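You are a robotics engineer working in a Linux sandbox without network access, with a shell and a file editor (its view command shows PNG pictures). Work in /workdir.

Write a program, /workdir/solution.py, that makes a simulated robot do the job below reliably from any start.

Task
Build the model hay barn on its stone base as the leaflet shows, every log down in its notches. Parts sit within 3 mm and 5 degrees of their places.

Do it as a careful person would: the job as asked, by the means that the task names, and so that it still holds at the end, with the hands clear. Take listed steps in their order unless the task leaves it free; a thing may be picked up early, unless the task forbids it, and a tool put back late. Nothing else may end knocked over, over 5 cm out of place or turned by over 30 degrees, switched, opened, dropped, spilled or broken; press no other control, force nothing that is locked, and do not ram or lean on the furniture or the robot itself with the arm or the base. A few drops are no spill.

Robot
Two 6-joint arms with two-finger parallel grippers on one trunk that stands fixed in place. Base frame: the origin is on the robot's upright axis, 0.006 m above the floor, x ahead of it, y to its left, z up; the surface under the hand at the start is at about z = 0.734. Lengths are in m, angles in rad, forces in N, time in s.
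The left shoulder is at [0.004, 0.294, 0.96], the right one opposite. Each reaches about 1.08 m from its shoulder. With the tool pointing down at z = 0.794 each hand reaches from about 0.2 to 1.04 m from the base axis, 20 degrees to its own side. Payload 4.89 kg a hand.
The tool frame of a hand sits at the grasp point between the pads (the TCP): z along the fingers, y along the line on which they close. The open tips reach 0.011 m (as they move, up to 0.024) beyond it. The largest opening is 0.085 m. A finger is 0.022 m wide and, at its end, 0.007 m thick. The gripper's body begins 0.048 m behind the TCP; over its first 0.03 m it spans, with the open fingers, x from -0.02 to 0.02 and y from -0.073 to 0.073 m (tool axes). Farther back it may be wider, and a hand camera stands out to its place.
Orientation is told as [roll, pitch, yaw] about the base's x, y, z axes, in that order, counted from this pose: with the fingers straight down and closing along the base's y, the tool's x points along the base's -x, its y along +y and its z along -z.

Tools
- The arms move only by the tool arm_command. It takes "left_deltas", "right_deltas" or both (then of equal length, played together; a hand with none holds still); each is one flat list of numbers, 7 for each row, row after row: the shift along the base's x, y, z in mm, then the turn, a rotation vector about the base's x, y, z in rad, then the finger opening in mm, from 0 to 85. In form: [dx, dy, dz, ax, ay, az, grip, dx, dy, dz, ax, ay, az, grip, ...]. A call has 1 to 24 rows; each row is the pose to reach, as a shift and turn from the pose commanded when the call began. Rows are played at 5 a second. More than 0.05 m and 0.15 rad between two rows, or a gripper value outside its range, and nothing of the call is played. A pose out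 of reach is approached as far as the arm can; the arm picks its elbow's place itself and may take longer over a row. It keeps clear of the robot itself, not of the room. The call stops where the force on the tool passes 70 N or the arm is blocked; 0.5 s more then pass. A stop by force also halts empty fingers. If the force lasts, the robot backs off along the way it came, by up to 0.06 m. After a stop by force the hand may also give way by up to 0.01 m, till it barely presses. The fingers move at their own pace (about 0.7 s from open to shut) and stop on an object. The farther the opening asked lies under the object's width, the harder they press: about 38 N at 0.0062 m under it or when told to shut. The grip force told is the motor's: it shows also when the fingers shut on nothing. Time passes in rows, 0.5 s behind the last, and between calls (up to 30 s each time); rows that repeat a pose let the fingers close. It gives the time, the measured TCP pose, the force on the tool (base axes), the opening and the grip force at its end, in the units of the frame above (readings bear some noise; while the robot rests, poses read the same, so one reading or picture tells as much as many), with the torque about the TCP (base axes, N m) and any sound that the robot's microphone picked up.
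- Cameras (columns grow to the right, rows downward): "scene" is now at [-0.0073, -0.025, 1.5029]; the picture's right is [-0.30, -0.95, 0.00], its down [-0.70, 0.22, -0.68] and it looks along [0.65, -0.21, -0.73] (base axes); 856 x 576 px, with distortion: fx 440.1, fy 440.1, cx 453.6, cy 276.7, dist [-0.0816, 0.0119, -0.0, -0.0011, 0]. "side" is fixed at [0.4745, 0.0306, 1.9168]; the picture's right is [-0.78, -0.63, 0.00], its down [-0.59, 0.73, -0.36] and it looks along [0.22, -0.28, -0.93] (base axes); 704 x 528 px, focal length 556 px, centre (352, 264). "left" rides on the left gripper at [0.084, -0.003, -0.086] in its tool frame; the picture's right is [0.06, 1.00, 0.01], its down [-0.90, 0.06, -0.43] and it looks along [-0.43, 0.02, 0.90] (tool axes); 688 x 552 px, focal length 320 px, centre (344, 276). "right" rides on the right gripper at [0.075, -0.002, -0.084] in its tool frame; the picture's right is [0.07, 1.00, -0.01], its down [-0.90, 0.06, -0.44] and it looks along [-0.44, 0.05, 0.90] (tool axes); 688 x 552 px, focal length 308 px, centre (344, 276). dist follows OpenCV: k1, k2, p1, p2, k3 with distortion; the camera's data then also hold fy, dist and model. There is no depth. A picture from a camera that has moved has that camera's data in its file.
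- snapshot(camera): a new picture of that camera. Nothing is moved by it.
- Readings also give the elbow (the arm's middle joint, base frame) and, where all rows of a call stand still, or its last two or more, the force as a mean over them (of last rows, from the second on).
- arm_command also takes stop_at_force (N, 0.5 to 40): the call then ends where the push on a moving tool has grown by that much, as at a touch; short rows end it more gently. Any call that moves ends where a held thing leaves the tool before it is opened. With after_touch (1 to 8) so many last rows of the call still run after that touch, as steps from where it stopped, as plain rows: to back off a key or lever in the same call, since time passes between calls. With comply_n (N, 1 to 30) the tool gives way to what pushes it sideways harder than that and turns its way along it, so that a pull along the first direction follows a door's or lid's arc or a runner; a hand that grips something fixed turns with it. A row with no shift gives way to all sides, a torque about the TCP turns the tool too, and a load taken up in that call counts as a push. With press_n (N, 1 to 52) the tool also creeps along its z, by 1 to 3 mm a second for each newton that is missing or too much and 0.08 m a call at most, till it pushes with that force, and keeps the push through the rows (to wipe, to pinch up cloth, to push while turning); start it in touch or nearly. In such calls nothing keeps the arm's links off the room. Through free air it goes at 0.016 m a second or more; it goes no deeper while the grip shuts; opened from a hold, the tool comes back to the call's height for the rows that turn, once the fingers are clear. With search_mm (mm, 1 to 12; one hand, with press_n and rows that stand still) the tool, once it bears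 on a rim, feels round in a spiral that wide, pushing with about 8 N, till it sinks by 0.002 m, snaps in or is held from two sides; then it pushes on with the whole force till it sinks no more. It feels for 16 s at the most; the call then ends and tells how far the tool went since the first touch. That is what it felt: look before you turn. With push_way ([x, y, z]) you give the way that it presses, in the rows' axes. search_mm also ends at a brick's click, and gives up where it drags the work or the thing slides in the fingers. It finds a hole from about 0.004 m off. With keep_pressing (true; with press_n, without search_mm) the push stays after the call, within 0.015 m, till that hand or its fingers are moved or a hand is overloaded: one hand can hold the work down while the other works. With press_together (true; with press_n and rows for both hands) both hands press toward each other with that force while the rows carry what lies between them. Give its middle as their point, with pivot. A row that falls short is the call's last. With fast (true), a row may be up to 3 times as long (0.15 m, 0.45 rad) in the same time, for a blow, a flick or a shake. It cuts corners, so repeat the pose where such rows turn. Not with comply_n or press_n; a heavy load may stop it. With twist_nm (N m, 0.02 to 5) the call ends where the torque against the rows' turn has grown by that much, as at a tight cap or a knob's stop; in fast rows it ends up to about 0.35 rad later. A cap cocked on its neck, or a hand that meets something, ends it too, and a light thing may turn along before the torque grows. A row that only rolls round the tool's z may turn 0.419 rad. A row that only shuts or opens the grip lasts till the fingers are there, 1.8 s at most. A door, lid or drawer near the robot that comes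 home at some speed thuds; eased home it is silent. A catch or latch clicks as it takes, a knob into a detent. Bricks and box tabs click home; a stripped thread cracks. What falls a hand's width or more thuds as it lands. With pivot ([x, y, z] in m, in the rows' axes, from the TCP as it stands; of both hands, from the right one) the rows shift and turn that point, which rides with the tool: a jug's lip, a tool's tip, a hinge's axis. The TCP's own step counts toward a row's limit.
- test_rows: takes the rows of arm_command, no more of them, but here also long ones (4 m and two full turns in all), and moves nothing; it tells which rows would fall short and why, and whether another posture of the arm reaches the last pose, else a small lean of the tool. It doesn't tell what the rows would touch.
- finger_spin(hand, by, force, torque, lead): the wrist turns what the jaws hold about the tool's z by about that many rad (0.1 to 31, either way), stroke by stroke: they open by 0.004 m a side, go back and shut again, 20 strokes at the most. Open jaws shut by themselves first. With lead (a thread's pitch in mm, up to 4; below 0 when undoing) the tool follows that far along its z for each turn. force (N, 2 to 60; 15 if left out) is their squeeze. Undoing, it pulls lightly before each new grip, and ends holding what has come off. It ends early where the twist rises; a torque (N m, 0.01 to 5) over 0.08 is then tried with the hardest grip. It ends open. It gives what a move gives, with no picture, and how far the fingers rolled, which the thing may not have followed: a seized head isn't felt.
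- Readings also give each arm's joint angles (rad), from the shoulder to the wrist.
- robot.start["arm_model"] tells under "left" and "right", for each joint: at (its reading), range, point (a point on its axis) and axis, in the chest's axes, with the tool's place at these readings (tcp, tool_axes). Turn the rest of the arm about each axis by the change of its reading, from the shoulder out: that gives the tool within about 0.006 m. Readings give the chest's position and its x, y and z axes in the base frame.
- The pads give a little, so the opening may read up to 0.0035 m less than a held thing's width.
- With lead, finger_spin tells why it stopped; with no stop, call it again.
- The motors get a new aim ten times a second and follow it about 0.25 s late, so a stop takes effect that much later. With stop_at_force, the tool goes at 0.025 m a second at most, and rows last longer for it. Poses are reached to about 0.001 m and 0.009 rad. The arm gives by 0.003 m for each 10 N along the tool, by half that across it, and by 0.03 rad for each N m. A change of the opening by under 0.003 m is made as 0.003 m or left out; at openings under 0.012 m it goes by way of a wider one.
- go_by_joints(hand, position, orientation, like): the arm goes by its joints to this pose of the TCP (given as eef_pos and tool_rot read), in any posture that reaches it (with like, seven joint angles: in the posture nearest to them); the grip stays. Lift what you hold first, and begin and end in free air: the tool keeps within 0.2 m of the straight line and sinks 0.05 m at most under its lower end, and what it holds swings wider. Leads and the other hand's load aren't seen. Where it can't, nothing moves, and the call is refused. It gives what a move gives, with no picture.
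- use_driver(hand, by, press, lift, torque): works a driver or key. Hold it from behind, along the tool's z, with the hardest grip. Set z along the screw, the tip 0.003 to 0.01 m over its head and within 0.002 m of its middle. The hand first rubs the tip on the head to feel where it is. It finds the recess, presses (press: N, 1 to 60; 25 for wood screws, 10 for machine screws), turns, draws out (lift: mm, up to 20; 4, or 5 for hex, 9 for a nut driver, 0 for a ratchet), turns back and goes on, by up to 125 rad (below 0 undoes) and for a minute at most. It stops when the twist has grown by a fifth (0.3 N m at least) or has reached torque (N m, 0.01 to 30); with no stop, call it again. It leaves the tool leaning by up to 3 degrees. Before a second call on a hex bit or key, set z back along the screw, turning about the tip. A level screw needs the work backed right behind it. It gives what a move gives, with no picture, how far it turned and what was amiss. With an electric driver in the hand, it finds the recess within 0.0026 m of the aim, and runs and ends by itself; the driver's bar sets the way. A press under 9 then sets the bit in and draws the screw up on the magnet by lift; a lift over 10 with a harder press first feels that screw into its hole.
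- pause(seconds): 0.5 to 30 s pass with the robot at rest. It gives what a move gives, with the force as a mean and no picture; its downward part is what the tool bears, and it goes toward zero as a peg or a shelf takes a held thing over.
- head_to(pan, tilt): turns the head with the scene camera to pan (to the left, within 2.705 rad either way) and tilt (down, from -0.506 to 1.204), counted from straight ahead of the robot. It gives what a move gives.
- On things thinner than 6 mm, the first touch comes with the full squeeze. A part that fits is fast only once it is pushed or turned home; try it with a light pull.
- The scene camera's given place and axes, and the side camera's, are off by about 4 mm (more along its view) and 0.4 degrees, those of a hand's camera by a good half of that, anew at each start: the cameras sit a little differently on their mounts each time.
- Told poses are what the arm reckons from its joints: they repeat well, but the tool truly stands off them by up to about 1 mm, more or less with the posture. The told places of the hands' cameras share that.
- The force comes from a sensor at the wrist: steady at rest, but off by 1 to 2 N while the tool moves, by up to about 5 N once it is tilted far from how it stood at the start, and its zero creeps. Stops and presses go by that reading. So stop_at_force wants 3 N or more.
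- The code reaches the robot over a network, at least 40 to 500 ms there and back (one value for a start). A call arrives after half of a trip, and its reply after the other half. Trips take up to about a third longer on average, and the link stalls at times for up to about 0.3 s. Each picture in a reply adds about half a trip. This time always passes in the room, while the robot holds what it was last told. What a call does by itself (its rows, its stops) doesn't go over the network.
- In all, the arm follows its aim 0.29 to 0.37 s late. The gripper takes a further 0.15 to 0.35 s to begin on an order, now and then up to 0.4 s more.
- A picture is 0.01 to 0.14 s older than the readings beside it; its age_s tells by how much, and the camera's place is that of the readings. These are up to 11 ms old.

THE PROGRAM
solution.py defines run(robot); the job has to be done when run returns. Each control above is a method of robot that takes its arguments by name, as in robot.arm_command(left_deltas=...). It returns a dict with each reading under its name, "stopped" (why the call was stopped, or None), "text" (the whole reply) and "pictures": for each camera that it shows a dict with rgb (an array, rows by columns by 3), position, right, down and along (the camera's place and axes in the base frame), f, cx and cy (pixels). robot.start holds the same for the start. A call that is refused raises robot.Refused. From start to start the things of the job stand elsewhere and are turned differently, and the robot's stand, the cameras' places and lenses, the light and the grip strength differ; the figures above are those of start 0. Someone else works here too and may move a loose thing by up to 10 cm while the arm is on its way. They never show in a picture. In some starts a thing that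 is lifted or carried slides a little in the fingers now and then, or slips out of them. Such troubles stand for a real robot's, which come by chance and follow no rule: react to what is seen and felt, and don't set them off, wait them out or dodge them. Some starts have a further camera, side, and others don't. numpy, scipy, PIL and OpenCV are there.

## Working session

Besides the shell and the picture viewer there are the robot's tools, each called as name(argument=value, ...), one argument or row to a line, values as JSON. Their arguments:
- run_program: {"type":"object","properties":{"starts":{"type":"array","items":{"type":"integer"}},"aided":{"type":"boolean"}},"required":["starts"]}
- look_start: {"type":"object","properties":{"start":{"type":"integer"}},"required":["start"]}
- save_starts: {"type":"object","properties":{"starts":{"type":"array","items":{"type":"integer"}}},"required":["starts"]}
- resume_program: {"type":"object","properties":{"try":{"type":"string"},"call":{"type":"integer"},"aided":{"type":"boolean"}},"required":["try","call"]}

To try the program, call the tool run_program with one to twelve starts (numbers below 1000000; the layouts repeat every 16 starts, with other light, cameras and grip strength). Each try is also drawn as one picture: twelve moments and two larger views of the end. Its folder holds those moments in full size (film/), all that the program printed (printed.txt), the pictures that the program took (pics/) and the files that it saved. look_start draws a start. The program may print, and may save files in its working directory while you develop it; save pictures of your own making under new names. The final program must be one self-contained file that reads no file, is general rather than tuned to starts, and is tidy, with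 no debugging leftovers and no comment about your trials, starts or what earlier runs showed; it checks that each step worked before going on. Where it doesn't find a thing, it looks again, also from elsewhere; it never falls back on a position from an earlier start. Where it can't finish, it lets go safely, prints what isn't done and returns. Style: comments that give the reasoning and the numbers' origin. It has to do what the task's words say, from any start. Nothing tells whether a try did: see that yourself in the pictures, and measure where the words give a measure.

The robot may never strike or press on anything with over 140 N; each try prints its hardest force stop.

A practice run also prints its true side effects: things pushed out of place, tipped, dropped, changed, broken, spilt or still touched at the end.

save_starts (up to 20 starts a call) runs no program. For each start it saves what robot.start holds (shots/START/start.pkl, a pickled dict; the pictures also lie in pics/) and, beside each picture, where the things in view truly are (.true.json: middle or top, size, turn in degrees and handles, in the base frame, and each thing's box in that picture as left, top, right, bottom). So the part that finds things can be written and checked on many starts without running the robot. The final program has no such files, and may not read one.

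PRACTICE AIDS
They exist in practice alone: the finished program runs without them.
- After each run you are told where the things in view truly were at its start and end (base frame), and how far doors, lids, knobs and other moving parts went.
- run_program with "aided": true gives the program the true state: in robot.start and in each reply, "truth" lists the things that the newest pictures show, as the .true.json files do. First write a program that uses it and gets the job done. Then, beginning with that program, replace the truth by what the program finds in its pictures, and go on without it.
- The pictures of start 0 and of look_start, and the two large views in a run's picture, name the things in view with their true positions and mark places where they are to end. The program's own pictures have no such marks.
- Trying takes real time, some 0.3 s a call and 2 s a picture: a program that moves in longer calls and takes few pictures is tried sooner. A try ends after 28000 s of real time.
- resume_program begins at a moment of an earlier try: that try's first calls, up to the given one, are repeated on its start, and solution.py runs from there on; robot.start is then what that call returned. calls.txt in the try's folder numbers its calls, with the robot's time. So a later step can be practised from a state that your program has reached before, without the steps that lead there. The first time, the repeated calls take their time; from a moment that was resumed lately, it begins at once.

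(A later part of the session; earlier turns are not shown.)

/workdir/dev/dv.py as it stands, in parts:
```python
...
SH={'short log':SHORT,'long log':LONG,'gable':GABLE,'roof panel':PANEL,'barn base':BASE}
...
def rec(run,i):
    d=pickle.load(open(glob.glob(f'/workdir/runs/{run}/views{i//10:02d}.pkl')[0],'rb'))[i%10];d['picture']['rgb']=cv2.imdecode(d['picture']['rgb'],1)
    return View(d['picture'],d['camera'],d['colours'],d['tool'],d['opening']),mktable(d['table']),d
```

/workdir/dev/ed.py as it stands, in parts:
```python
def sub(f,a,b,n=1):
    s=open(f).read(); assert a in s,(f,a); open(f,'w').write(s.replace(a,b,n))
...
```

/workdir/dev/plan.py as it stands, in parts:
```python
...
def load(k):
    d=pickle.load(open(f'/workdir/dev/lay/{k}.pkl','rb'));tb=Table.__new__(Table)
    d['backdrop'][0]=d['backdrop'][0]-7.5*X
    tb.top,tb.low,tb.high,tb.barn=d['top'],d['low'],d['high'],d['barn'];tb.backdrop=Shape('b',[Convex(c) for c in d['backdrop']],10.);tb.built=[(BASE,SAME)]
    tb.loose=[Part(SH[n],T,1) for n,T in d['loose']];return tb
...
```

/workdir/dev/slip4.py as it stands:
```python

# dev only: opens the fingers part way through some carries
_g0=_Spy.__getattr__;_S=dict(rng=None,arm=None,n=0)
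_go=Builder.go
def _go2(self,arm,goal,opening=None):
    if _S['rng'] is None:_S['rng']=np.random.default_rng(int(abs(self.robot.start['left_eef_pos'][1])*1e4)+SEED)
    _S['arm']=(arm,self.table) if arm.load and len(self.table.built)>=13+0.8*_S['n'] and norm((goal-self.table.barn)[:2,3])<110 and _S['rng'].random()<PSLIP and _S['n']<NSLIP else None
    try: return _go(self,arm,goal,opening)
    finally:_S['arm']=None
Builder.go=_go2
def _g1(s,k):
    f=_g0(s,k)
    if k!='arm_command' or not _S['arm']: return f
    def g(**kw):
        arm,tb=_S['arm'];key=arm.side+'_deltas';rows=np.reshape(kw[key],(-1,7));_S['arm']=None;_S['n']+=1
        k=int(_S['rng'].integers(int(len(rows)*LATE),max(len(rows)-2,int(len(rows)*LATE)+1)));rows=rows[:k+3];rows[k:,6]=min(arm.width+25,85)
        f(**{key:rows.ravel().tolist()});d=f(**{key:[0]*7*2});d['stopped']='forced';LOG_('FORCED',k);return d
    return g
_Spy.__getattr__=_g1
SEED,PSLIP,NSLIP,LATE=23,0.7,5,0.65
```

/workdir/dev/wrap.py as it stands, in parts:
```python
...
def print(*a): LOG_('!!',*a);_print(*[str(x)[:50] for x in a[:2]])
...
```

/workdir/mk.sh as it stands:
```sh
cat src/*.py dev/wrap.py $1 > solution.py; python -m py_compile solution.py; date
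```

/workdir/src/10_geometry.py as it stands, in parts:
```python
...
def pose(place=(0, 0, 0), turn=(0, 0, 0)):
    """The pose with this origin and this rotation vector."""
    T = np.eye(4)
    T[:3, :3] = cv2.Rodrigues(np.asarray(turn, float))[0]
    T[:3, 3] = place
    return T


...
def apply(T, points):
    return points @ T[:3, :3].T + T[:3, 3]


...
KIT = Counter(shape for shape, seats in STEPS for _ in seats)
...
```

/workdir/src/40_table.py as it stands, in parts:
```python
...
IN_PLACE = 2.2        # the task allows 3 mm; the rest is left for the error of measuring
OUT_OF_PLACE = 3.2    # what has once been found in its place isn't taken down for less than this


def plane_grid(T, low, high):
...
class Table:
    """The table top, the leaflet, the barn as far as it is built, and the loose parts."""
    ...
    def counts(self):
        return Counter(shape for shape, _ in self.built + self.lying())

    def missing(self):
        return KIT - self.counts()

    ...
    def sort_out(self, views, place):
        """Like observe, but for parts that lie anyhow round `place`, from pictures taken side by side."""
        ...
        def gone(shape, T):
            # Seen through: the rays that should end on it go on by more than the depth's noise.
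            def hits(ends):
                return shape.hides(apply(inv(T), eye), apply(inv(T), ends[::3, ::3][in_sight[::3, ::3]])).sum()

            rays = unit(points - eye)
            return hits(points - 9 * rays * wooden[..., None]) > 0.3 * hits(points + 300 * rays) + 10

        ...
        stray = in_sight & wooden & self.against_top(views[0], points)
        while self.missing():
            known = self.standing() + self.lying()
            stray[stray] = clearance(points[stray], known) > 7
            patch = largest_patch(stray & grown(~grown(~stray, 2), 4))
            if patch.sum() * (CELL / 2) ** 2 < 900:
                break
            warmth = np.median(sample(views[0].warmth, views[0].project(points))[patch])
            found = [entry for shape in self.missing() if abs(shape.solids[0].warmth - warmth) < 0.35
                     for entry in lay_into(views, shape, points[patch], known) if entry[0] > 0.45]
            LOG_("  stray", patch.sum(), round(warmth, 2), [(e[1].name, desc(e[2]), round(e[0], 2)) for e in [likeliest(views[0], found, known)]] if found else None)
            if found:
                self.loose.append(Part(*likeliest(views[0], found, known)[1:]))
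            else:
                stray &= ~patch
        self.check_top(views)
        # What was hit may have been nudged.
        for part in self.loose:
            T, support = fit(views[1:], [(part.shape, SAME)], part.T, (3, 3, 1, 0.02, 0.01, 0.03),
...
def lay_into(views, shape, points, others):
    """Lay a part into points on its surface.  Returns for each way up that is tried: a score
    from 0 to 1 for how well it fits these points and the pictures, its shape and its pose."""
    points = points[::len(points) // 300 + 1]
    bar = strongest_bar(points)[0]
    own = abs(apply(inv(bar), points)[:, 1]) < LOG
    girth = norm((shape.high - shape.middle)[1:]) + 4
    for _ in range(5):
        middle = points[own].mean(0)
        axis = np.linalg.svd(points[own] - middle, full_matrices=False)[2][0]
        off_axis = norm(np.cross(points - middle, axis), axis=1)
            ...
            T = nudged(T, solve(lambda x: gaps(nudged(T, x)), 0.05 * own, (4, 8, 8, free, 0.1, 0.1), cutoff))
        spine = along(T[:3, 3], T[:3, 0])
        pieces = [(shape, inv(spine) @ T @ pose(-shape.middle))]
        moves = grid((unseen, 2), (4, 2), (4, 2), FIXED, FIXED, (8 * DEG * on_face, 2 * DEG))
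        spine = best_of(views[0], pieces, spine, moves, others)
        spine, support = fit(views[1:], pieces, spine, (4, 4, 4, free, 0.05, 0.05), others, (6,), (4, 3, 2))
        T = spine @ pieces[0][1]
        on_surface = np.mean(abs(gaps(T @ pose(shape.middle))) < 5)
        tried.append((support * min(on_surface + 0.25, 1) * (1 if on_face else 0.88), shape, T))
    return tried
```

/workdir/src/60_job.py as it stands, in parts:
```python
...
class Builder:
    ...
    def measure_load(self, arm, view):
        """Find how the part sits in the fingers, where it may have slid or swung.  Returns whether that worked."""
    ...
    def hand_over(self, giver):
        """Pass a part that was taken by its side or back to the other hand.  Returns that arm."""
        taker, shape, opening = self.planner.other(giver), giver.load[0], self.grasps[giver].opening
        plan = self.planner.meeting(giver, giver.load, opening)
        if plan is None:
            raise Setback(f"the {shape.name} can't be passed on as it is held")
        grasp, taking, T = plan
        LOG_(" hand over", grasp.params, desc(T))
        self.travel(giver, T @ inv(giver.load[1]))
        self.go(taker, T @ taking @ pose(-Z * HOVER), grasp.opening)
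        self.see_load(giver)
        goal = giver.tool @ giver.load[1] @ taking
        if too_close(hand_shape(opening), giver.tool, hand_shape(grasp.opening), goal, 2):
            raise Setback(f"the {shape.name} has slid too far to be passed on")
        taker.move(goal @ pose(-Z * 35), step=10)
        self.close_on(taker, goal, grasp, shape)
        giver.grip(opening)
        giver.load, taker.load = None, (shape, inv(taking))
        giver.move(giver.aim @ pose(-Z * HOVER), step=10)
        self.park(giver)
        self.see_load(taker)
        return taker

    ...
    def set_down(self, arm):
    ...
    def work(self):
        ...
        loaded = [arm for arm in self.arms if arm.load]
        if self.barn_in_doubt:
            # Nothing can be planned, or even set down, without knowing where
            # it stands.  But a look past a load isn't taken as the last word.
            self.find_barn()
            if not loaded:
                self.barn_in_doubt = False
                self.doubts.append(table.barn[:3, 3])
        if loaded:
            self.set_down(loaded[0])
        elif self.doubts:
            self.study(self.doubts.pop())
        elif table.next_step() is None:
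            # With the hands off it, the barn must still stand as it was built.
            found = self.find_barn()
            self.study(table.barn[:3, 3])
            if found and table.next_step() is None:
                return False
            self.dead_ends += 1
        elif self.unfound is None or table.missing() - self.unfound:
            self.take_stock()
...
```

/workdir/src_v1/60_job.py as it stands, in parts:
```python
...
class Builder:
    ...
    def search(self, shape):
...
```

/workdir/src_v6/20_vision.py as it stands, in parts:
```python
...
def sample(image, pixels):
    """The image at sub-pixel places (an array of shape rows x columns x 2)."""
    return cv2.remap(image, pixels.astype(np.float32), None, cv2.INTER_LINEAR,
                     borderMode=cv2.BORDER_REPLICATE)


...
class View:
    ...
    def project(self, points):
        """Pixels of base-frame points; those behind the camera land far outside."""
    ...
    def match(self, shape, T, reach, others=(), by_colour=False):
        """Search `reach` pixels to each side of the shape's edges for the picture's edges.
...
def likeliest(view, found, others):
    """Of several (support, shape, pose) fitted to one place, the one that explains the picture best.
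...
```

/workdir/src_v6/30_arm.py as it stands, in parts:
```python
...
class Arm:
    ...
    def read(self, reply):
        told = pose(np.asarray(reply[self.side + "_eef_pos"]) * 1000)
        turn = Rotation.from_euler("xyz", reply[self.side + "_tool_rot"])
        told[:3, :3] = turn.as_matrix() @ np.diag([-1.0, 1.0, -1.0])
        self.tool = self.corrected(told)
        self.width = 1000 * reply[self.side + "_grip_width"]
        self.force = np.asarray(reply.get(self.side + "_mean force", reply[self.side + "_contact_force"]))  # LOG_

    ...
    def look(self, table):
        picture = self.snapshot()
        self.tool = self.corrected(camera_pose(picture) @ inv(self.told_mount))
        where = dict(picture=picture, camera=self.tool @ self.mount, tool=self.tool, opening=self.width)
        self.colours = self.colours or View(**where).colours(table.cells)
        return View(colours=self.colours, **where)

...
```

View /workdir/runs/036_start474/film.png

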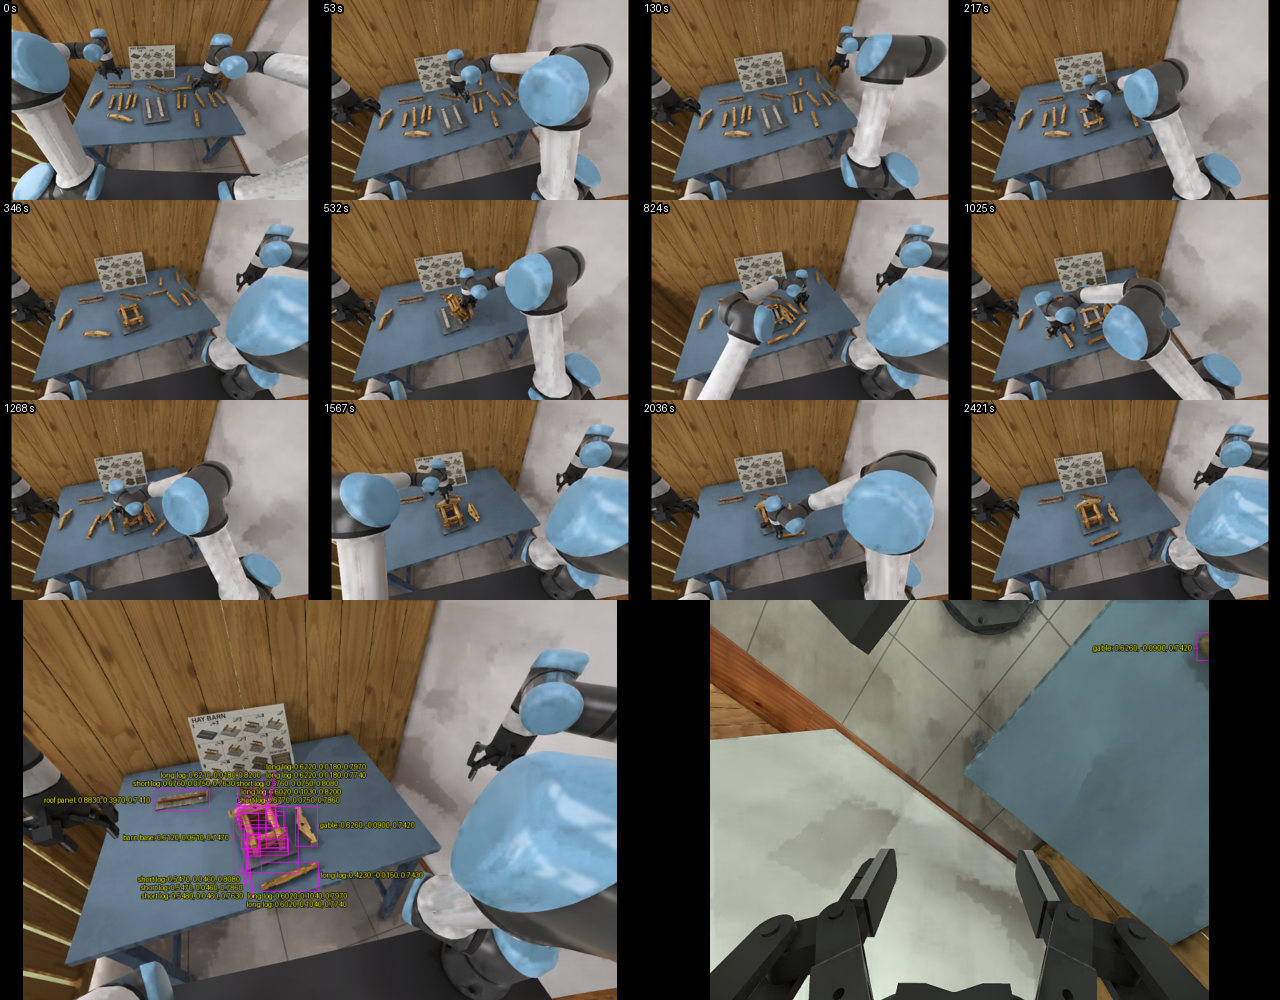

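```bash
cd /workdir && cat src/20_vision.py; cat dev/dv.py; cat dev/t56.py; cat dev/ed.py
```

```text
# --------------------------------------------------------------------------
# Pictures, and fitting a shape's edges to them
# --------------------------------------------------------------------------

def camera_pose(picture):
    T = pose(np.asarray(picture["position"]) * 1000)
    axes = np.column_stack([picture[k] for k in ("right", "down", "along")])
    T[:3, :3] = Rotation.from_matrix(axes).as_matrix()
    return T


def sample(image, pixels):
    """The image at sub-pixel places (an array of shape rows x columns x 2)."""
    return cv2.remap(image, pixels.astype(np.float32), None, cv2.INTER_LINEAR,
                     borderMode=cv2.BORDER_REPLICATE)


def grown(mask, pixels):
    return cv2.dilate(mask.astype(np.uint8), np.ones((2 * pixels + 1,) * 2, np.uint8)) > 0


def largest_patch(mask):
    count, labels, stats, _ = cv2.connectedComponentsWithStats(mask.astype(np.uint8))
    return labels == 1 + stats[1:, cv2.CC_STAT_AREA].argmax() if count > 1 else mask


class View:
    """A picture with its camera's pose; `clear` marks what the hand itself doesn't cover."""

    def __init__(self, picture, camera, colours=((1, 1, 1), 0.33), tool=None, opening=85):
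        self.picture, self.camera, self.tool, self.eye = picture, camera, tool, camera[:3, 3]
        table_colour, log_warmth = colours
        self.rgb = (picture["rgb"] * np.mean(table_colour) / table_colour).astype(np.float32)
        soft = cv2.GaussianBlur(self.rgb, (0, 0), 0.8)
        self.light = soft.mean(2)
        # Red minus blue over brightness hardly changes in shade.  It is scaled
        # to 0 on the blue table and 1 on a log, whatever the light and the camera.
        self.warmth = (soft[..., 0] - soft[..., 2]) / (3 * self.light + 20) / float(log_warmth)
        self.clear = np.ones(self.light.shape, bool)
        if tool is not None:
            self.clear = ~grown(self.paint([(hand_shape(round(opening)), tool)]) > 0, 3)

    @cached_property
    def gradients(self):
        soft = cv2.GaussianBlur(self.rgb, (0, 0), 1.2)
        scale = 0.4 * soft.mean(2, keepdims=True) + 12
        return [cv2.Sobel(soft, cv2.CV_32F, *order) / scale for order in ((1, 0), (0, 1))]

    def colours(self, cells):
        """The table's colour and the logs' warmth in this camera, from a grid of
        points on the table top: most show the bare table, the warmest show logs."""
        pixels = self.project(cells)
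        rgb = sample(cv2.blur(self.picture["rgb"], (3, 3)), pixels)[self.shows(pixels)].astype(float)
        coolness = rgb[:, 2] / (rgb[:, 0] + 5)
        table = np.median(rgb[coolness >= np.percentile(coolness, 35)], axis=0)
        rgb *= table.mean() / table
        warmth = (rgb[:, 0] - rgb[:, 2]) / (rgb.sum(1) + 20)
        wood = warmth[warmth > 0.2]
        return table, np.percentile(wood, 70) if len(wood) > 200 else 0.33

    def project(self, points):
        """Pixels of base-frame points; those behind the camera land far outside."""
        p = self.picture
        q = (points - self.eye) @ self.camera[:3, :3]
        x, y = np.moveaxis(q[..., :2] / np.maximum(q[..., 2:], 1.0), -1, 0)
        if p.get("dist") is not None:
            k1, k2, p1, p2, k3 = p["dist"]
            r2 = np.minimum(x * x + y * y, 3.0)
            k = 1 + r2 * (k1 + r2 * (k2 + r2 * k3))
            x, y = (x * k + 2 * p1 * x * y + p2 * (r2 + 2 * x * x),
                    y * k + 2 * p2 * x * y + p1 * (r2 + 2 * y * y))
        return np.stack([p["cx"] - 0.5 + p["f"] * x, p["cy"] - 0.5 + p.get("fy", p["f"]) * y], -1)

    def grain(self, point):
        """The mm per pixel on a level surface at this point, in the direction in which they are most."""
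        ray = point - self.eye
        return (ray @ ray) / abs(ray[2]) / self.picture["f"]

    def shows(self, pixels, border=4):
        rows, columns = self.clear.shape
        u, v = np.moveaxis(np.rint(pixels).astype(int), -1, 0)
        inside = (u >= border) & (u < columns - border) & (v >= border) & (v < rows - border)
        return inside & self.clear[v.clip(0, rows - 1), u.clip(0, columns - 1)]

    def paint(self, things):
        """The warmth that these (shape, pose) pairs would give each pixel, seen from above."""
        image = np.zeros_like(self.light)
        solids = [(apply(T, solid.corners), solid.warmth) for shape, T in things for solid in shape.solids]
        for corners, warmth in sorted(solids, key=lambda solid: solid[0][:, 2].mean()):
            if ((corners - self.eye) @ self.camera[:3, 2] > 5).all():
                hull = cv2.convexHull(np.rint(self.project(corners) * 8).astype(np.int32))
                cv2.fillConvexPoly(image, hull, warmth, shift=3)
        return image

    def edges(self, shape, T, others=()):
        """The shape's edge samples in sight: their indices, pixels, image normals
        (pointing out of the solid) and whether the solid ends there as seen from here."""
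        world = apply(T, shape.points)
        index = np.flatnonzero(self.shows(self.project(world)))
        for solid, place in [(shape, T), *others]:
            back = inv(place)
            index = index[~solid.hides(apply(back, self.eye), apply(back, world[index]))]
        world = world[index]
        tangent, inward = shape.tangents[index] @ T[:3, :3].T, shape.inward[index] @ T[:3, :3].T
        pixels = self.project(world)
        normals = unit((self.project(world + tangent) - pixels)[:, ::-1] * (1, -1))
        normals *= np.where(((self.project(world + inward) - pixels) * normals).sum(1) > 0, -1, 1)[:, None]
        sideways = abs((unit(np.cross(world - self.eye, tangent)) * inward).sum(1))
        wedge = shape.half_wedge[index]
        rim = (wedge < np.pi / 2) & (sideways > np.sin(wedge - 0.04))
        # Edges under 3 px apart melt into one in the picture; the rim is then the one that shows.
        keep = np.ones(len(index), bool)
        if len(index) > 1:
            i, j = cKDTree(pixels).query_pairs(12, output_type="ndarray").T
            melt = ((abs(((pixels[i] - pixels[j]) * normals[i]).sum(1)) < 3)
                    & (abs((normals[i] * normals[j]).sum(1)) > 0.95)
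                    & (norm(np.cross(world[i] - world[j], tangent[i]), axis=1) > 0.5))
            keep[np.concatenate([i[melt], j[melt]])] = False
        keep |= rim
        return index[keep], pixels[keep], normals[keep], rim[keep]

    def match(self, shape, T, reach, others=(), by_colour=False):
        """Search `reach` pixels to each side of the shape's edges for the picture's edges.
        by_colour looks only for the warm-to-cool step at the rim, which shadows can't fake."""
        index, pixels, normals, rim = self.edges(shape, T, others)
        if by_colour:
            index, pixels, normals = index[rim], pixels[rim], normals[rim]
        if not len(index):
            return Match(self, np.zeros((0, 3)), np.zeros((0, 2)), np.zeros(0), np.zeros(0))
        steps = np.arange(-reach - 1, reach + 1.1, 0.5)
        line = pixels[:, None] + normals[:, None] * steps[:, None]
        tangents = (normals[:, ::-1] * (1, -1))[:, None]
        image = self.warmth if by_colour else self.rgb
        section = np.mean([sample(image, line + k * tangents) for k in (-2, -1, 0, 1, 2)], 0)
        change = section[:, :-2] - section[:, 2:]
        # Scaled so that 1 is a plain edge, about ten times the cameras' grain.
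        if by_colour:
            strength = np.maximum(change, 0) / 0.03
        else:
            strength = norm(change, axis=2) / (0.12 * section.mean((1, 2))[:, None] + 4)
        left, mid, right = strength[:, :-2], strength[:, 1:-1], strength[:, 2:]
        steps = steps[2:-2]
        peaks = np.where((mid >= left) & (mid > right), mid, 0)
        best = np.arange(len(index)), (peaks * np.exp(-(steps / reach) ** 2)).argmax(1)
        bend = np.maximum(2 * mid[best] - left[best] - right[best], 1e-6)
        offset = steps[best[1]] + (0.25 * (right[best] - left[best]) / bend).clip(-0.25, 0.25)
        weight = ((peaks[best] - 0.15) / 0.85).clip(0, 1)
        return Match(self, shape.points[index], normals, (pixels * normals).sum(1) + offset, weight)


class Match:
    """Edge samples of a shape, and the lines in one picture on which they were found."""

    def __init__(self, view, points, normals, levels, weight):
        self.view, self.points, self.normals = view, points, normals
        self.levels, self.weight = levels, weight

    def misses(self, T):
        return (self.view.project(apply(T, self.points)) * self.normals).sum(1) - self.levels


def solve(misses, weight, spread, cutoff, start=None):
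    """Robust least squares for parameters that are known beforehand to within `spread`.
    Misses of over `cutoff` pixels count as the wrong edge."""
    spread = np.asarray(spread, float)
    x = np.zeros(len(spread)) if start is None else start / spread
    for _ in range(3):
        r = misses(x * spread)
        J = np.column_stack([(misses((x + 1e-3 * e) * spread) - r) * 1e3 for e in np.eye(len(x))])
        # Neighbouring samples err alike, so each counts as if it were good to only 1 px.
        w = weight * np.maximum(1 - (r / cutoff) ** 2, 0) ** 2
        x = x - np.linalg.solve(J.T @ (J * w[:, None]) + np.eye(len(x)), J.T @ (w * r) + x)
    return x * spread


def nudged(T, x):
    return T @ pose(x[:3], x[3:6])


def fit(views, pieces, T, spread, others=(), colour_reach=(), reach=(3, 2)):
    """Fit the pose T of a rigid group of (shape, pose in the group) to the views.
    `spread` tells how well T is known: along and about its own x, y and z.
    Returns the pose and the share of the edges in sight that the pictures bear out."""
    x, support = np.zeros(6), 0.0
    for r, by_colour in [(r, True) for r in colour_reach] + [(r, False) for r in reach]:
        placed = [(shape, nudged(T, x) @ inner) for shape, inner in pieces]
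        found = [(view.match(*placed[i], r, [*others, *placed[:i], *placed[i + 1:]], by_colour), inner)
                 for view in views for i, (_, inner) in enumerate(pieces)]
        weight = np.concatenate([m.weight for m, _ in found])
        if len(weight) < 15:
            return T, 0.0

        def misses(x):
            moved = nudged(T, x)
            return np.concatenate([m.misses(moved @ inner) for m, inner in found])

        x = solve(misses, weight, spread, 1.2 * r if by_colour else 0.8 * r, x)
        support = float(np.mean((abs(misses(x)) < 0.9) * np.minimum(4 * weight, 1)))
    return nudged(T, x), support


def best_of(view, pieces, T, moves, others=()):
    """Of the poses T @ move, the one whose edges lie best on the picture's.  This coarse
    search keeps `fit` from settling on a neighbouring, parallel edge."""
    du, dv = view.gradients
    poses = T @ moves
    placed = [(shape, T @ inner) for shape, inner in pieces]
    score = np.zeros(len(poses))
    for i, (shape, inner) in enumerate(pieces):
        index, _, normals, _ = view.edges(*placed[i], [*others, *placed[:i], *placed[i + 1:]])
        points = apply(inner, shape.points[index])
        for first in range(0, len(poses) if len(index) else 0, 2000):
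            batch = poses[first:first + 2000]
            pixels = view.project(points @ batch[:, :3, :3].transpose(0, 2, 1) + batch[:, None, :3, 3])
            across = sample(du, pixels) * normals[:, :1] + sample(dv, pixels) * normals[:, 1:]
            score[first:first + 2000] += (np.tanh(norm(across, axis=2)) * view.shows(pixels)).sum(1)
    return poses[score.argmax()]


@lru_cache(maxsize=None)
def grid(*ranges):
    """Small moves along and about x, y and z, each range given as (farthest, step)."""
    axes = [np.arange(-far, far + step / 2, step) for far, step in ranges]
    x = np.array(list(itertools.product(*axes, *[[0.0]] * (6 - len(axes)))))
    moves = np.tile(SAME, (len(x), 1, 1))
    moves[:, :3, 3], moves[:, :3, :3] = x[:, :3], Rotation.from_rotvec(x[:, 3:]).as_matrix()
    return moves


FIXED = (0, 1)   # a range of grid that doesn't move


def likeliest(view, found, others):
    """Of several (support, shape, pose) fitted to one place, the one that explains the picture best.
    They may have much the same edges, as a log on its side and one that is the right way up do,
    so it also counts which of them has the right colours where they differ."""
    images = [view.paint([*others, entry[1:]]) for entry in found]
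    differ = view.clear & ~grown(np.ptp(images, axis=0) == 0, 1)
    size = 50 + np.count_nonzero(view.paint([found[0][1:]]) * view.clear)
    misfits = [abs(image - view.warmth.clip(0, 1))[differ].sum() / size for image in images]
    return found[np.argmax([entry[0] - 2 * misfit for entry, misfit in zip(found, misfits)])]


def wood_surface(views, floor):
    """Depth from pictures taken side by side.  Along each ray from the first camera to a
    grid on the table, the wood lies at the height where all pictures show the same grain.
    Returns these points on a grid twice as fine, and which of them are in sight and wooden."""
    def finer(array):
        return cv2.resize(array.astype(np.float32), None, fx=2, fy=2)

    def grain(view):
        # Without the broad changes of light, since the arm's shadow moves between the pictures.
        light = np.log(view.light + 10)
        return np.dstack([light - cv2.GaussianBlur(light, (0, 0), 4), 0.15 * view.warmth, view.clear])

    first = views[0]
    rise = (first.eye - floor) / (first.eye - floor)[..., 2:]
    pixels = finer(first.project(floor))
    reference, grains = sample(grain(first), pixels), [grain(view) for view in views[1:]]
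    heights, costs = np.arange(0, 200, 2.0), []
    for height in heights:
        misfits = [abs(sample(image, finer(view.project(floor + height * rise))) - reference).sum(2)
                   for view, image in zip(views[1:], grains)]
        misfits = [cv2.GaussianBlur(np.minimum(misfit, 0.1), (0, 0), 2.2) for misfit in misfits]
        # The worst picture is left out: in it the place may be hidden.
        costs.append(np.sum(misfits, 0) - np.max(misfits, 0))
    wooden = sample(first.warmth, pixels) > (SLATE + GREY) / 2
    points = finer(floor) + finer(rise) * (wooden * heights[np.argmin(costs, 0)])[..., None]
    return points, first.shows(pixels), wooden
import glob, json, pickle, sys, os, time
exec(''.join(open(f).read() for f in sorted(glob.glob('/workdir/src/*.py'))))
np.set_printoptions(precision=2,suppress=True,linewidth=170)
def loadpk(f):
    return list(pickle.load(open(f,'rb'))['pictures'].items())[0]
def loadpng(f):
    p=json.load(open(f[:-4]+'.json')); p['rgb']=cv2.imread(f)[...,::-1].copy(); return p
def toolT(d,h):
    T=pose(np.array(d[h+'_eef_pos'])*1000); T[:3,:3]=Rotation.from_euler('xyz',d[h+'_tool_rot']).as_matrix()@np.diag([-1.,1,-1]); return T
def mounts(s):
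    d=pickle.load(open(f'/workdir/shots/{s}/start.pkl','rb'))
    return {h:inv(toolT(d,h))@camera_pose(d['pictures'][h]) for h in ('left','right')}
def mkview(p,mount,opening=85):
    C=camera_pose(p); return View(p,C,tool=C@inv(mount),opening=opening)
def draw(view,items,scale=2,res=True):
    im=cv2.resize(view.picture['rgb'][...,::-1],None,fx=scale,fy=scale,interpolation=cv2.INTER_CUBIC)
    cs,_=cv2.findContours(cv2.resize((~view.clear).astype(np.uint8),None,fx=scale,fy=scale,interpolation=0),cv2.RETR_LIST,cv2.CHAIN_APPROX_SIMPLE)
    cv2.drawContours(im,cs,-1,(255,0,255),1)
    for i,(s,T) in enumerate(items):
        m=view.match(s,T,2,items[:i]+items[i+1:]); r=m.misses(T)
        for q,e,w in zip(view.project(apply(T,m.points)),r,m.weight):
            cv2.circle(im,tuple(np.rint(((q+.5)*scale-.5)*8).astype(int).tolist()),8 if scale>1 else 4,(255,128,0) if w<.1 else (0,255,0) if abs(e)<.9 else (0,0,255),-1,cv2.LINE_AA,3)
    return im
def flatpose(x,y,z,yaw): return pose((x,y,z),Z*yaw*DEG)
def desc(T): return np.r_[T[:3,3],Rotation.from_matrix(T[:3,:3]).as_euler('xyz',degrees=True)]
SH={'short log':SHORT,'long log':LONG,'gable':GABLE,'roof panel':PANEL,'barn base':BASE}
def truth(s):
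    th={}
    for f in glob.glob(f'/workdir/shots/{s}/pics/*.true.json'):
        for t in json.load(open(f))['things']: th[(t['name'],tuple(t['centre']))]=t
    return [(SH[t['name']],flatpose(t['centre'][0]*1000,t['centre'][1]*1000,t['foot_top_z'][0]*1000,t['yaw'])) for t in th.values()]
STARTS=sorted(int(x) for x in os.listdir('/workdir/shots'))
COL={'short log':(255,0,0),'long log':(0,0,255),'gable':(0,255,0),'roof panel':(255,0,255)}
def drawmap(view,tb,scale=1):
    im=cv2.resize(view.picture['rgb'][...,::-1],None,fx=scale,fy=scale,interpolation=cv2.INTER_CUBIC)
    for sh,T in [(p.shape,p.T) for p in tb.loose]+tb.standing()+[(tb.backdrop,tb.top)]:
        for q in view.edges(sh,T)[1]: cv2.circle(im,tuple(np.rint((q+.5)*scale-.5).astype(int).tolist()),0,COL.get(sh.name,(0,255,255)),-1)
    c=tb.cells
    for q in view.project(np.vstack([c[0],c[-1],c[:,0],c[:,-1]]))[::3].clip(-1e4,1e4): cv2.circle(im,tuple(np.rint(q*scale).astype(int).tolist()),1,(255,255,255),-1)
    return im
def score(tb,th):
    miss=[];err=[0];used=[]
    for sh,T in th:
        if sh is BASE: continue
        c=[p for p in tb.loose if p.shape is sh and norm(p.T[:2,3]-T[:2,3])<25]
        if c: err.append(norm(c[0].T[:2,3]-T[:2,3]));used.append(c[0])
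        else: miss.append((sh.name,T[:2,3].round().tolist()))
    return f"n {[sum(p.shape is s for p in tb.loose) for s in (SHORT,LONG,GABLE,PANEL)]} err med {np.median(err):.1f} max {max(err):.1f} miss {miss}"
def LOG_(*a): print(*a)
SH['stone base']=BASE
def mktable(d):
    tb=Table.__new__(Table);tb.top,tb.low,tb.high,tb.barn=d['top'],d['low'],d['high'],d['barn'];tb.backdrop=Shape('b',[Convex(c) for c in d['backdrop']],10.)
    tb.built=[(SH[n],next((q for _,qs in STEPS for q in qs if np.allclose(q,T)),T)) for n,T in d['built']];tb.loose=[Part(SH[n],T,g) for n,T,g in d['loose']];return tb
def rec(run,i):
    d=pickle.load(open(glob.glob(f'/workdir/runs/{run}/views{i//10:02d}.pkl')[0],'rb'))[i%10];d['picture']['rgb']=cv2.imdecode(d['picture']['rgb'],1)
    return View(d['picture'],d['camera'],d['colours'],d['tool'],d['opening']),mktable(d['table']),d
import sys
sys.argv=sys.argv[:1]
exec(open('/workdir/dev/t43.py').read().split('n=0;tt')[0])
np.set_printoptions(precision=1)
def nm(tb):
    arms=[fakearm(s,None,85,None) for s in ('left','right')];m=Planner(tb,arms).next_move()
    print('  ->',len(tb.built),m and (m.part.shape.name,desc(inv(tb.barn)@m.part.T),m.grasp.params,m.seat is not None))
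for run,i in (('035_start473',109),('035_start474',96)): nm(rec(run,i)[1])
for run,last in (('035_start473',104),('035_start474',78),('035_start474',95),('032_start451',157)):
    print(run,last);R=[rec(run,i) for i in range(last-4,last+1)];tb=R[4][1];tb.sort_out([r[0] for r in R],tb.barn[:3,3]);nm(tb)
v,tb,d=rec('035_start473',113)
a=fakearm(d['side'],d['tool'],d['opening'],(LONG,pose(-Z*8)@d['load'][1]));o=fakearm('left',None,85,None)
print(desc(Planner(tb,[o,a]).free_spot(a,0)),tb.height)
def sub(f,a,b,n=1):
    s=open(f).read(); assert a in s,(f,a); open(f,'w').write(s.replace(a,b,n))
def between(f,a,b,new):
    s=open(f).read(); i=s.index(a); j=s.index(b,i) if b else len(s); open(f,'w').write(s[:i]+new+s[j:])
G,V,A,T,P,J=['/workdir/src/'+n+'.py' for n in ('10_geometry','20_vision','30_arm','40_table','50_plan','60_job')]
```

```bash
cd /workdir && ls -d runs/*/ | wc -l; for r in runs/*/; do if [ -f $r/views00.pkl ] && grep -q "stray" $r/log.txt 2>/dev/null; then echo -n "$(basename $r):$(grep -c stray $r/log.txt) "; fi; done; echo; grep -n -B7 -m2 stray runs/036_start486/log.txt | cut -c1-150; df -h . | tail -1
```

```text
157
011_start15:3 011_start3:2 012_start12:1 012_start5:1 012_start6:1 013_start10:2 013_start12:3 013_start13:5 013_start5:5 013_start6:1 013_start7:1 013_start9:3 015_start5:3 015_start6:1 015_start7:1 016_start1:6 016_start2:10 016_start4:9 016_start8:7 017_start208:1 017_start209:1 017_start213:4 017_start214:2 017_start215:3 018_start215:1 018_start217:4 018_start219:4 018_start220:5 024_start217:18 024_start221:1 024_start400:2 024_start401:1 024_start402:3 025_start400:2 025_start402:2 025_start405:7 025_start406:3 026_start407:2 026_start408:8 026_start409:7 026_start410:2 026_start411:8 026_start412:5 026_start414:12 026_start415:7 027_start413:9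 027_start416:6 027_start417:8 027_start418:18 027_start419:7 027_start420:5 027_start421:8 027_start422:6 028_start425:2 028_start426:2 028_start427:3 028_start428:1 030_start437:2 030_start453:4 031_start439:7 031_start441:4 031_start443:4 031_start447:1 031_start469:3 031_start485:2 032_start444:7 032_start445:7 032_start446:13 032_start448:5 032_start449:5 032_start450:27 032_start451:6 032_start452:6 033_start454:6 033_start455:1 033_start457:1 034_start460:4 034_start461:1 034_start463:3 034_start465:1 034_start466:2 034_start467:2 034_start470:2 035_start471:5 035_start472:5 035_start473:2 035_start474:3 035_start475:5 035_start476:5 035_start477:8 035_start479:7 036_start473:14 036_start474:35 036_start486:8 036_start487:3 036_start488:9 036_start489:8 
140-      [view 38 left]
141-      gap [-0.9  0.   0.  -0.2  0.4  0.3]
142-      [view 39 left]
143-      gap [ 0.  -0.8  0.6 -0.2  0.3  0.4]
144-      [view 40 left]
145-      gap [-0.1 -0.1  0.2 -0.1  0.3 -0.1]
146-      [view 41 left]
147:  stray 3456 0.93 [('long log', array([746.8,  67.3, 733.3,   0.3,  -0. , -12.5]), 0.87)]
--
267-      [view 67 left]
268-      gap [ 0.3 -0.1  0.1  0.2  0.1  0.1]
269-      [view 68 left]
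270-      gap [ 0.3 -0.2  0.2  0.2  0.1  0.1]
271-      [view 69 left]
272-      gap [-0.2 -0.  -0.1  0.2  0.   0.1]
273-      [view 70 left]
274:  stray 3266 0.93 [('long log', array([838.9, 179.2, 745.3,  90.4,   0.8,  -3.4]), 0.89)]
/dev/vda        252G   22G   60G  27% /
```

```bash
cd /workdir && cat > dev/t57.py <<'EOF'
import sys,re
part=int(sys.argv[1]);sys.argv=sys.argv[:1]
exec(open('/workdir/dev/dv.py').read())
def LOG_(*a): pass
cases=[]
for f in sorted(glob.glob('/workdir/runs/0[23]*/log.txt')):
    run=f.split('/')[-2]
    if run<'027' or not os.path.exists(f'/workdir/runs/{run}/views00.pkl'): continue
    last=None;stray=False
    for l in open(f):
        m=re.search(r'\[view (\d+)',l)
        if m:last=int(m[1]);stray=False
        if 'stray' in l: stray=True
        m=re.match(r'studied \[([^\]]*)\]',l)
        if m and stray and not(run=='036_start474' and last>312): cases.append((run,last,np.array(m[1].split(),float)));stray=False
print(len(cases),flush=True)
out=[]
_lay=lay_into
for run,last,place in cases[part::2]:
    try: R=[rec(run,i) for i in range(last-4,last+1)]
    except Exception as e: continue
    tb=R[4][1];cache={}
    def lay_into(views,shape,points,others):
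        key=(len(points),points.sum())
        if key not in cache:
            w=np.median(sample(views[0].warmth,views[0].project(points[None,::len(points)//3000+1])))
            cache[key]={s:_lay(views,s,points,others) for s in KIT if abs(s.solids[0].warmth-w)<0.35 or s is shape}
            out.append(dict(run=run,last=last,n=len(points),w=w,missing=[s.name for s in tb.missing()],h=tb.height,
               others=[(s.name,T) for s,T in others],found=[(sc,s.name,T) for v in cache[key].values() for sc,s,T in v]))
        return cache[key].get(shape) or _lay(views,shape,points,others)
    Table.check_top=lambda s,v:None
    tb.sort_out([r[0] for r in R],place)
    pickle.dump(out,open(f'/tmp/strays{part}.pkl','wb'))
print('done')
EOF
export OMP_NUM_THREADS=1; (timeout 1500 python dev/t57.py 0 > /tmp/o0 2>&1 &) ; (timeout 1500 python dev/t57.py 1 > /tmp/o1 2>&1 &); sleep 560; cat /tmp/o0 /tmp/o1; python -c "
import pickle;print([len(pickle.load(open(f'/tmp/strays{i}.pkl','rb'))) for i in (0,1)])"
```

```text
283
283
[87, 88]
```

```bash
cd /workdir && for i in $(seq 56); do grep -q done /tmp/o0 && grep -q done /tmp/o1 && break; sleep 10; done; cat /tmp/o0 /tmp/o1
cat > dev/t58.py <<'EOF'
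exec(open('/workdir/dev/dv.py').read())
C=sorted(sum([pickle.load(open(f'/tmp/strays{i}.pkl','rb')) for i in (0,1)],[]),key=lambda c:(c['run'],c['last']))
S=[]
for c in C:
    F=[(sc,SH[n],T) for sc,n,T in c['found'] if sc>.45]
    sink=lambda e:c['h']-apply(e[2],e[1].corners)[:,2].min()
    M=[e for e in F if e[1].name in c['missing']];O=[e for e in F if e[1].name not in c['missing']]
    if not F: continue
    v=rec(c['run'],c['last']-4)[0];oth=[(SH[n],T) for n,T in c['others']]
    m=likeliest(v,M,oth) if M else None;o=likeliest(v,O,oth) if O else None
    if m:S.append((m[0],sink(m)))
    if m is None or m[0]<.7 or sink(m)>5 or (o and o[0]>m[0]):
        d=lambda e:e and f"{e[1].name} {e[0]:.2f} sink {sink(e):.0f}"
        print(c['run'],c['last'],c['n'],d(m),'|',d(o),'|',likeliest(v,F,oth) is o)
S=np.array(S);print(len(S),np.percentile(S[:,0],[5,10,25,50]),np.percentile(S[S[:,0]>.8,1],[50,90,99,100]))
EOF
python dev/t58.py
```

```text
283
done
283
done
027_start413 87 5841 long log 0.69 sink -78 | short log 0.53 sink -77 | False
027_start418 191 647 roof panel 0.53 sink 9 | gable 0.46 sink 8 | False
027_start418 213 713 roof panel 0.47 sink -12 | gable 0.46 sink 11 | False
027_start420 129 23003 roof panel 0.70 sink -109 | None | False
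027_start421 151 6053 long log 0.63 sink 2 | gable 0.46 sink 25 | False
031_start443 104 10901 roof panel 0.77 sink 6 | None | False
032_start445 133 23217 roof panel 0.68 sink -109 | None | False
032_start446 26 2692 roof panel 0.51 sink 24 | None | False
036_start473 144 10213 gable 0.59 sink -1 | None | False
036_start474 241 4430 gable 0.53 sink 3 | long log 0.72 sink 1 | True
036_start474 273 3697 long log 0.56 sink -1 | gable 0.91 sink -0 | True
036_start474 279 3205 gable 0.71 sink 25 | long log 0.86 sink 1 | True
036_start474 289 3422 gable 0.62 sink 26 | long log 0.87 sink 2 | True
036_start474 300 3409 gable 0.62 sink 26 | long log 0.87 sink 2 | True
036_start474 306 3372 gable 0.59 sink 24 | long log 0.84 sink 2 | True
036_start474 312 3429 gable 0.59 sink 24 | long log 0.86 sink 2 | True
036_start486 103 4753 gable 0.47 sink -43 | short log 0.50 sink -59 | False
279 [0.7  0.73 0.79 0.85] [0.67 2.63 3.9  4.81]
```

```bash
cd /workdir && cp -r src src_v7 && python - <<'EOF'
exec(open('/workdir/dev/ed.py').read())
sub(T,'''            found = [entry for shape in self.missing() if abs(shape.solids[0].warmth - warmth) < 0.35
                     for entry in lay_into(views, shape, points[patch], known) if entry[0] > 0.45]
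''','''            # All kinds are tried, since a part may have been taken for another.  None can lie inside the table.
            found = [(score, shape, T) for shape in KIT if abs(shape.solids[0].warmth - warmth) < 0.35
                     for score, T in lay_into(views, shape, points[patch], known)
                     if score > 0.45 and apply(T, shape.corners)[:, 2].min() > self.height - DEPTH_NOISE]
''')
sub(T,'''from 0 to 1 for how well it fits these points and the pictures, its shape and its pose."""''','''from 0 to 1 for how well it fits these points and the pictures, and its pose."""''')
sub(T,"(1 if on_face else 0.88), shape, T))","(1 if on_face else 0.88), T))")
sub(T,"hits(points - 9 * rays * wooden[..., None])","hits(points - DEPTH_NOISE * rays * wooden[..., None])")
sub(T,"""isn't taken down for less than this
""","""isn't taken down for less than this
DEPTH_NOISE = 9.0     # about one pixel's worth, in pictures taken 45 mm apart from 350 mm away
""")
sub(J,"giver.load, taker.load = None, (shape, inv(taking))","giver.load, taker.load = None, (shape, inv(grasp.tool))")
sub(J,'''        if loaded:
            self.set_down(loaded[0])
''','''        if loaded:
            # Whatever went wrong may have shifted the part in the fingers.
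            self.measure_load(loaded[0], loaded[0].look(table))
            self.set_down(loaded[0])
''')
EOF
python -c "print(350**2/(314*45))"; grep -n "lay_into" src/*.py; sh mk.sh dev/slip4.py; OMP_NUM_THREADS=1 python - <<'EOF'
exec(open('/workdir/dev/dv.py').read())
for run,last,place in (('036_start474',241,[629.7,-54.5,775.3]),('036_start474',273,[623.,-80.8,730.4]),('036_start486',41,[746,67,733.])):
    R=[rec(run,i) for i in range(last-4,last+1)];tb=R[4][1];t=time.time();tb.sort_out([r[0] for r in R],np.array(place));print(time.time()-t,[s.name for s in tb.missing()],[s.name for s in tb.counts()-KIT])
EOF
```

```text
8.669497523000707
src/40_table.py:299:                     for score, T in lay_into(views, shape, points[patch], known)
src/40_table.py:373:def lay_into(views, shape, points, others):
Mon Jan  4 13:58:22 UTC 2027
  stray 4430 0.96 [('long log', array([ 649.01, -108.01,  740.89,   89.7 ,    0.44,   10.85]), np.float64(0.72))]
  top 7 True 0.91 1.5 [ 1.1   0.72  0.18 -0.11  0.06  0.13]
  top 8 True 0.93 1.6 [-0.51 -0.36  0.55  0.55  0.84  0.78]
  top 9 True 0.83 1.1 [ 0.95  0.09  0.57  1.75 -0.04 -0.15]
5.957498550415039 ['gable'] ['stone base', 'long log']
  stray 3697 0.82 [('gable', array([ 629.88, -111.54,  742.23,  -90.85,    0.21,   10.79]), 0.91)]
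  top 11 True 0.93 1.7 [-1.57 -0.09 -0.29  0.45 -0.17 -0.02]
  top 12 True 0.94 1.1 [ 0.97  0.38  0.12  0.04 -0.11 -0.05]
  top 13 True 0.97 1.9 [-0.64  1.17  0.09 -0.27 -0.13  0.36]
5.432695388793945 ['long log'] ['stone base', 'gable']
  stray 3457 0.93 [('long log', array([746.86,  67.28, 733.31,   0.39,  -0.07, -12.53]), 0.88)]
  top 1 True 0.83 1.6 [ 0.77 -0.34 -1.12 -1.45  0.29  0.4 ]
  top 2 True 0.93 1.2 [-1.    0.33  0.42  0.28  0.35 -0.34]
  top 3 True 0.84 0.9 [ 0.01  0.74  0.76  0.65 -0.   -0.04]
5.346390247344971 [] ['stone base']
```

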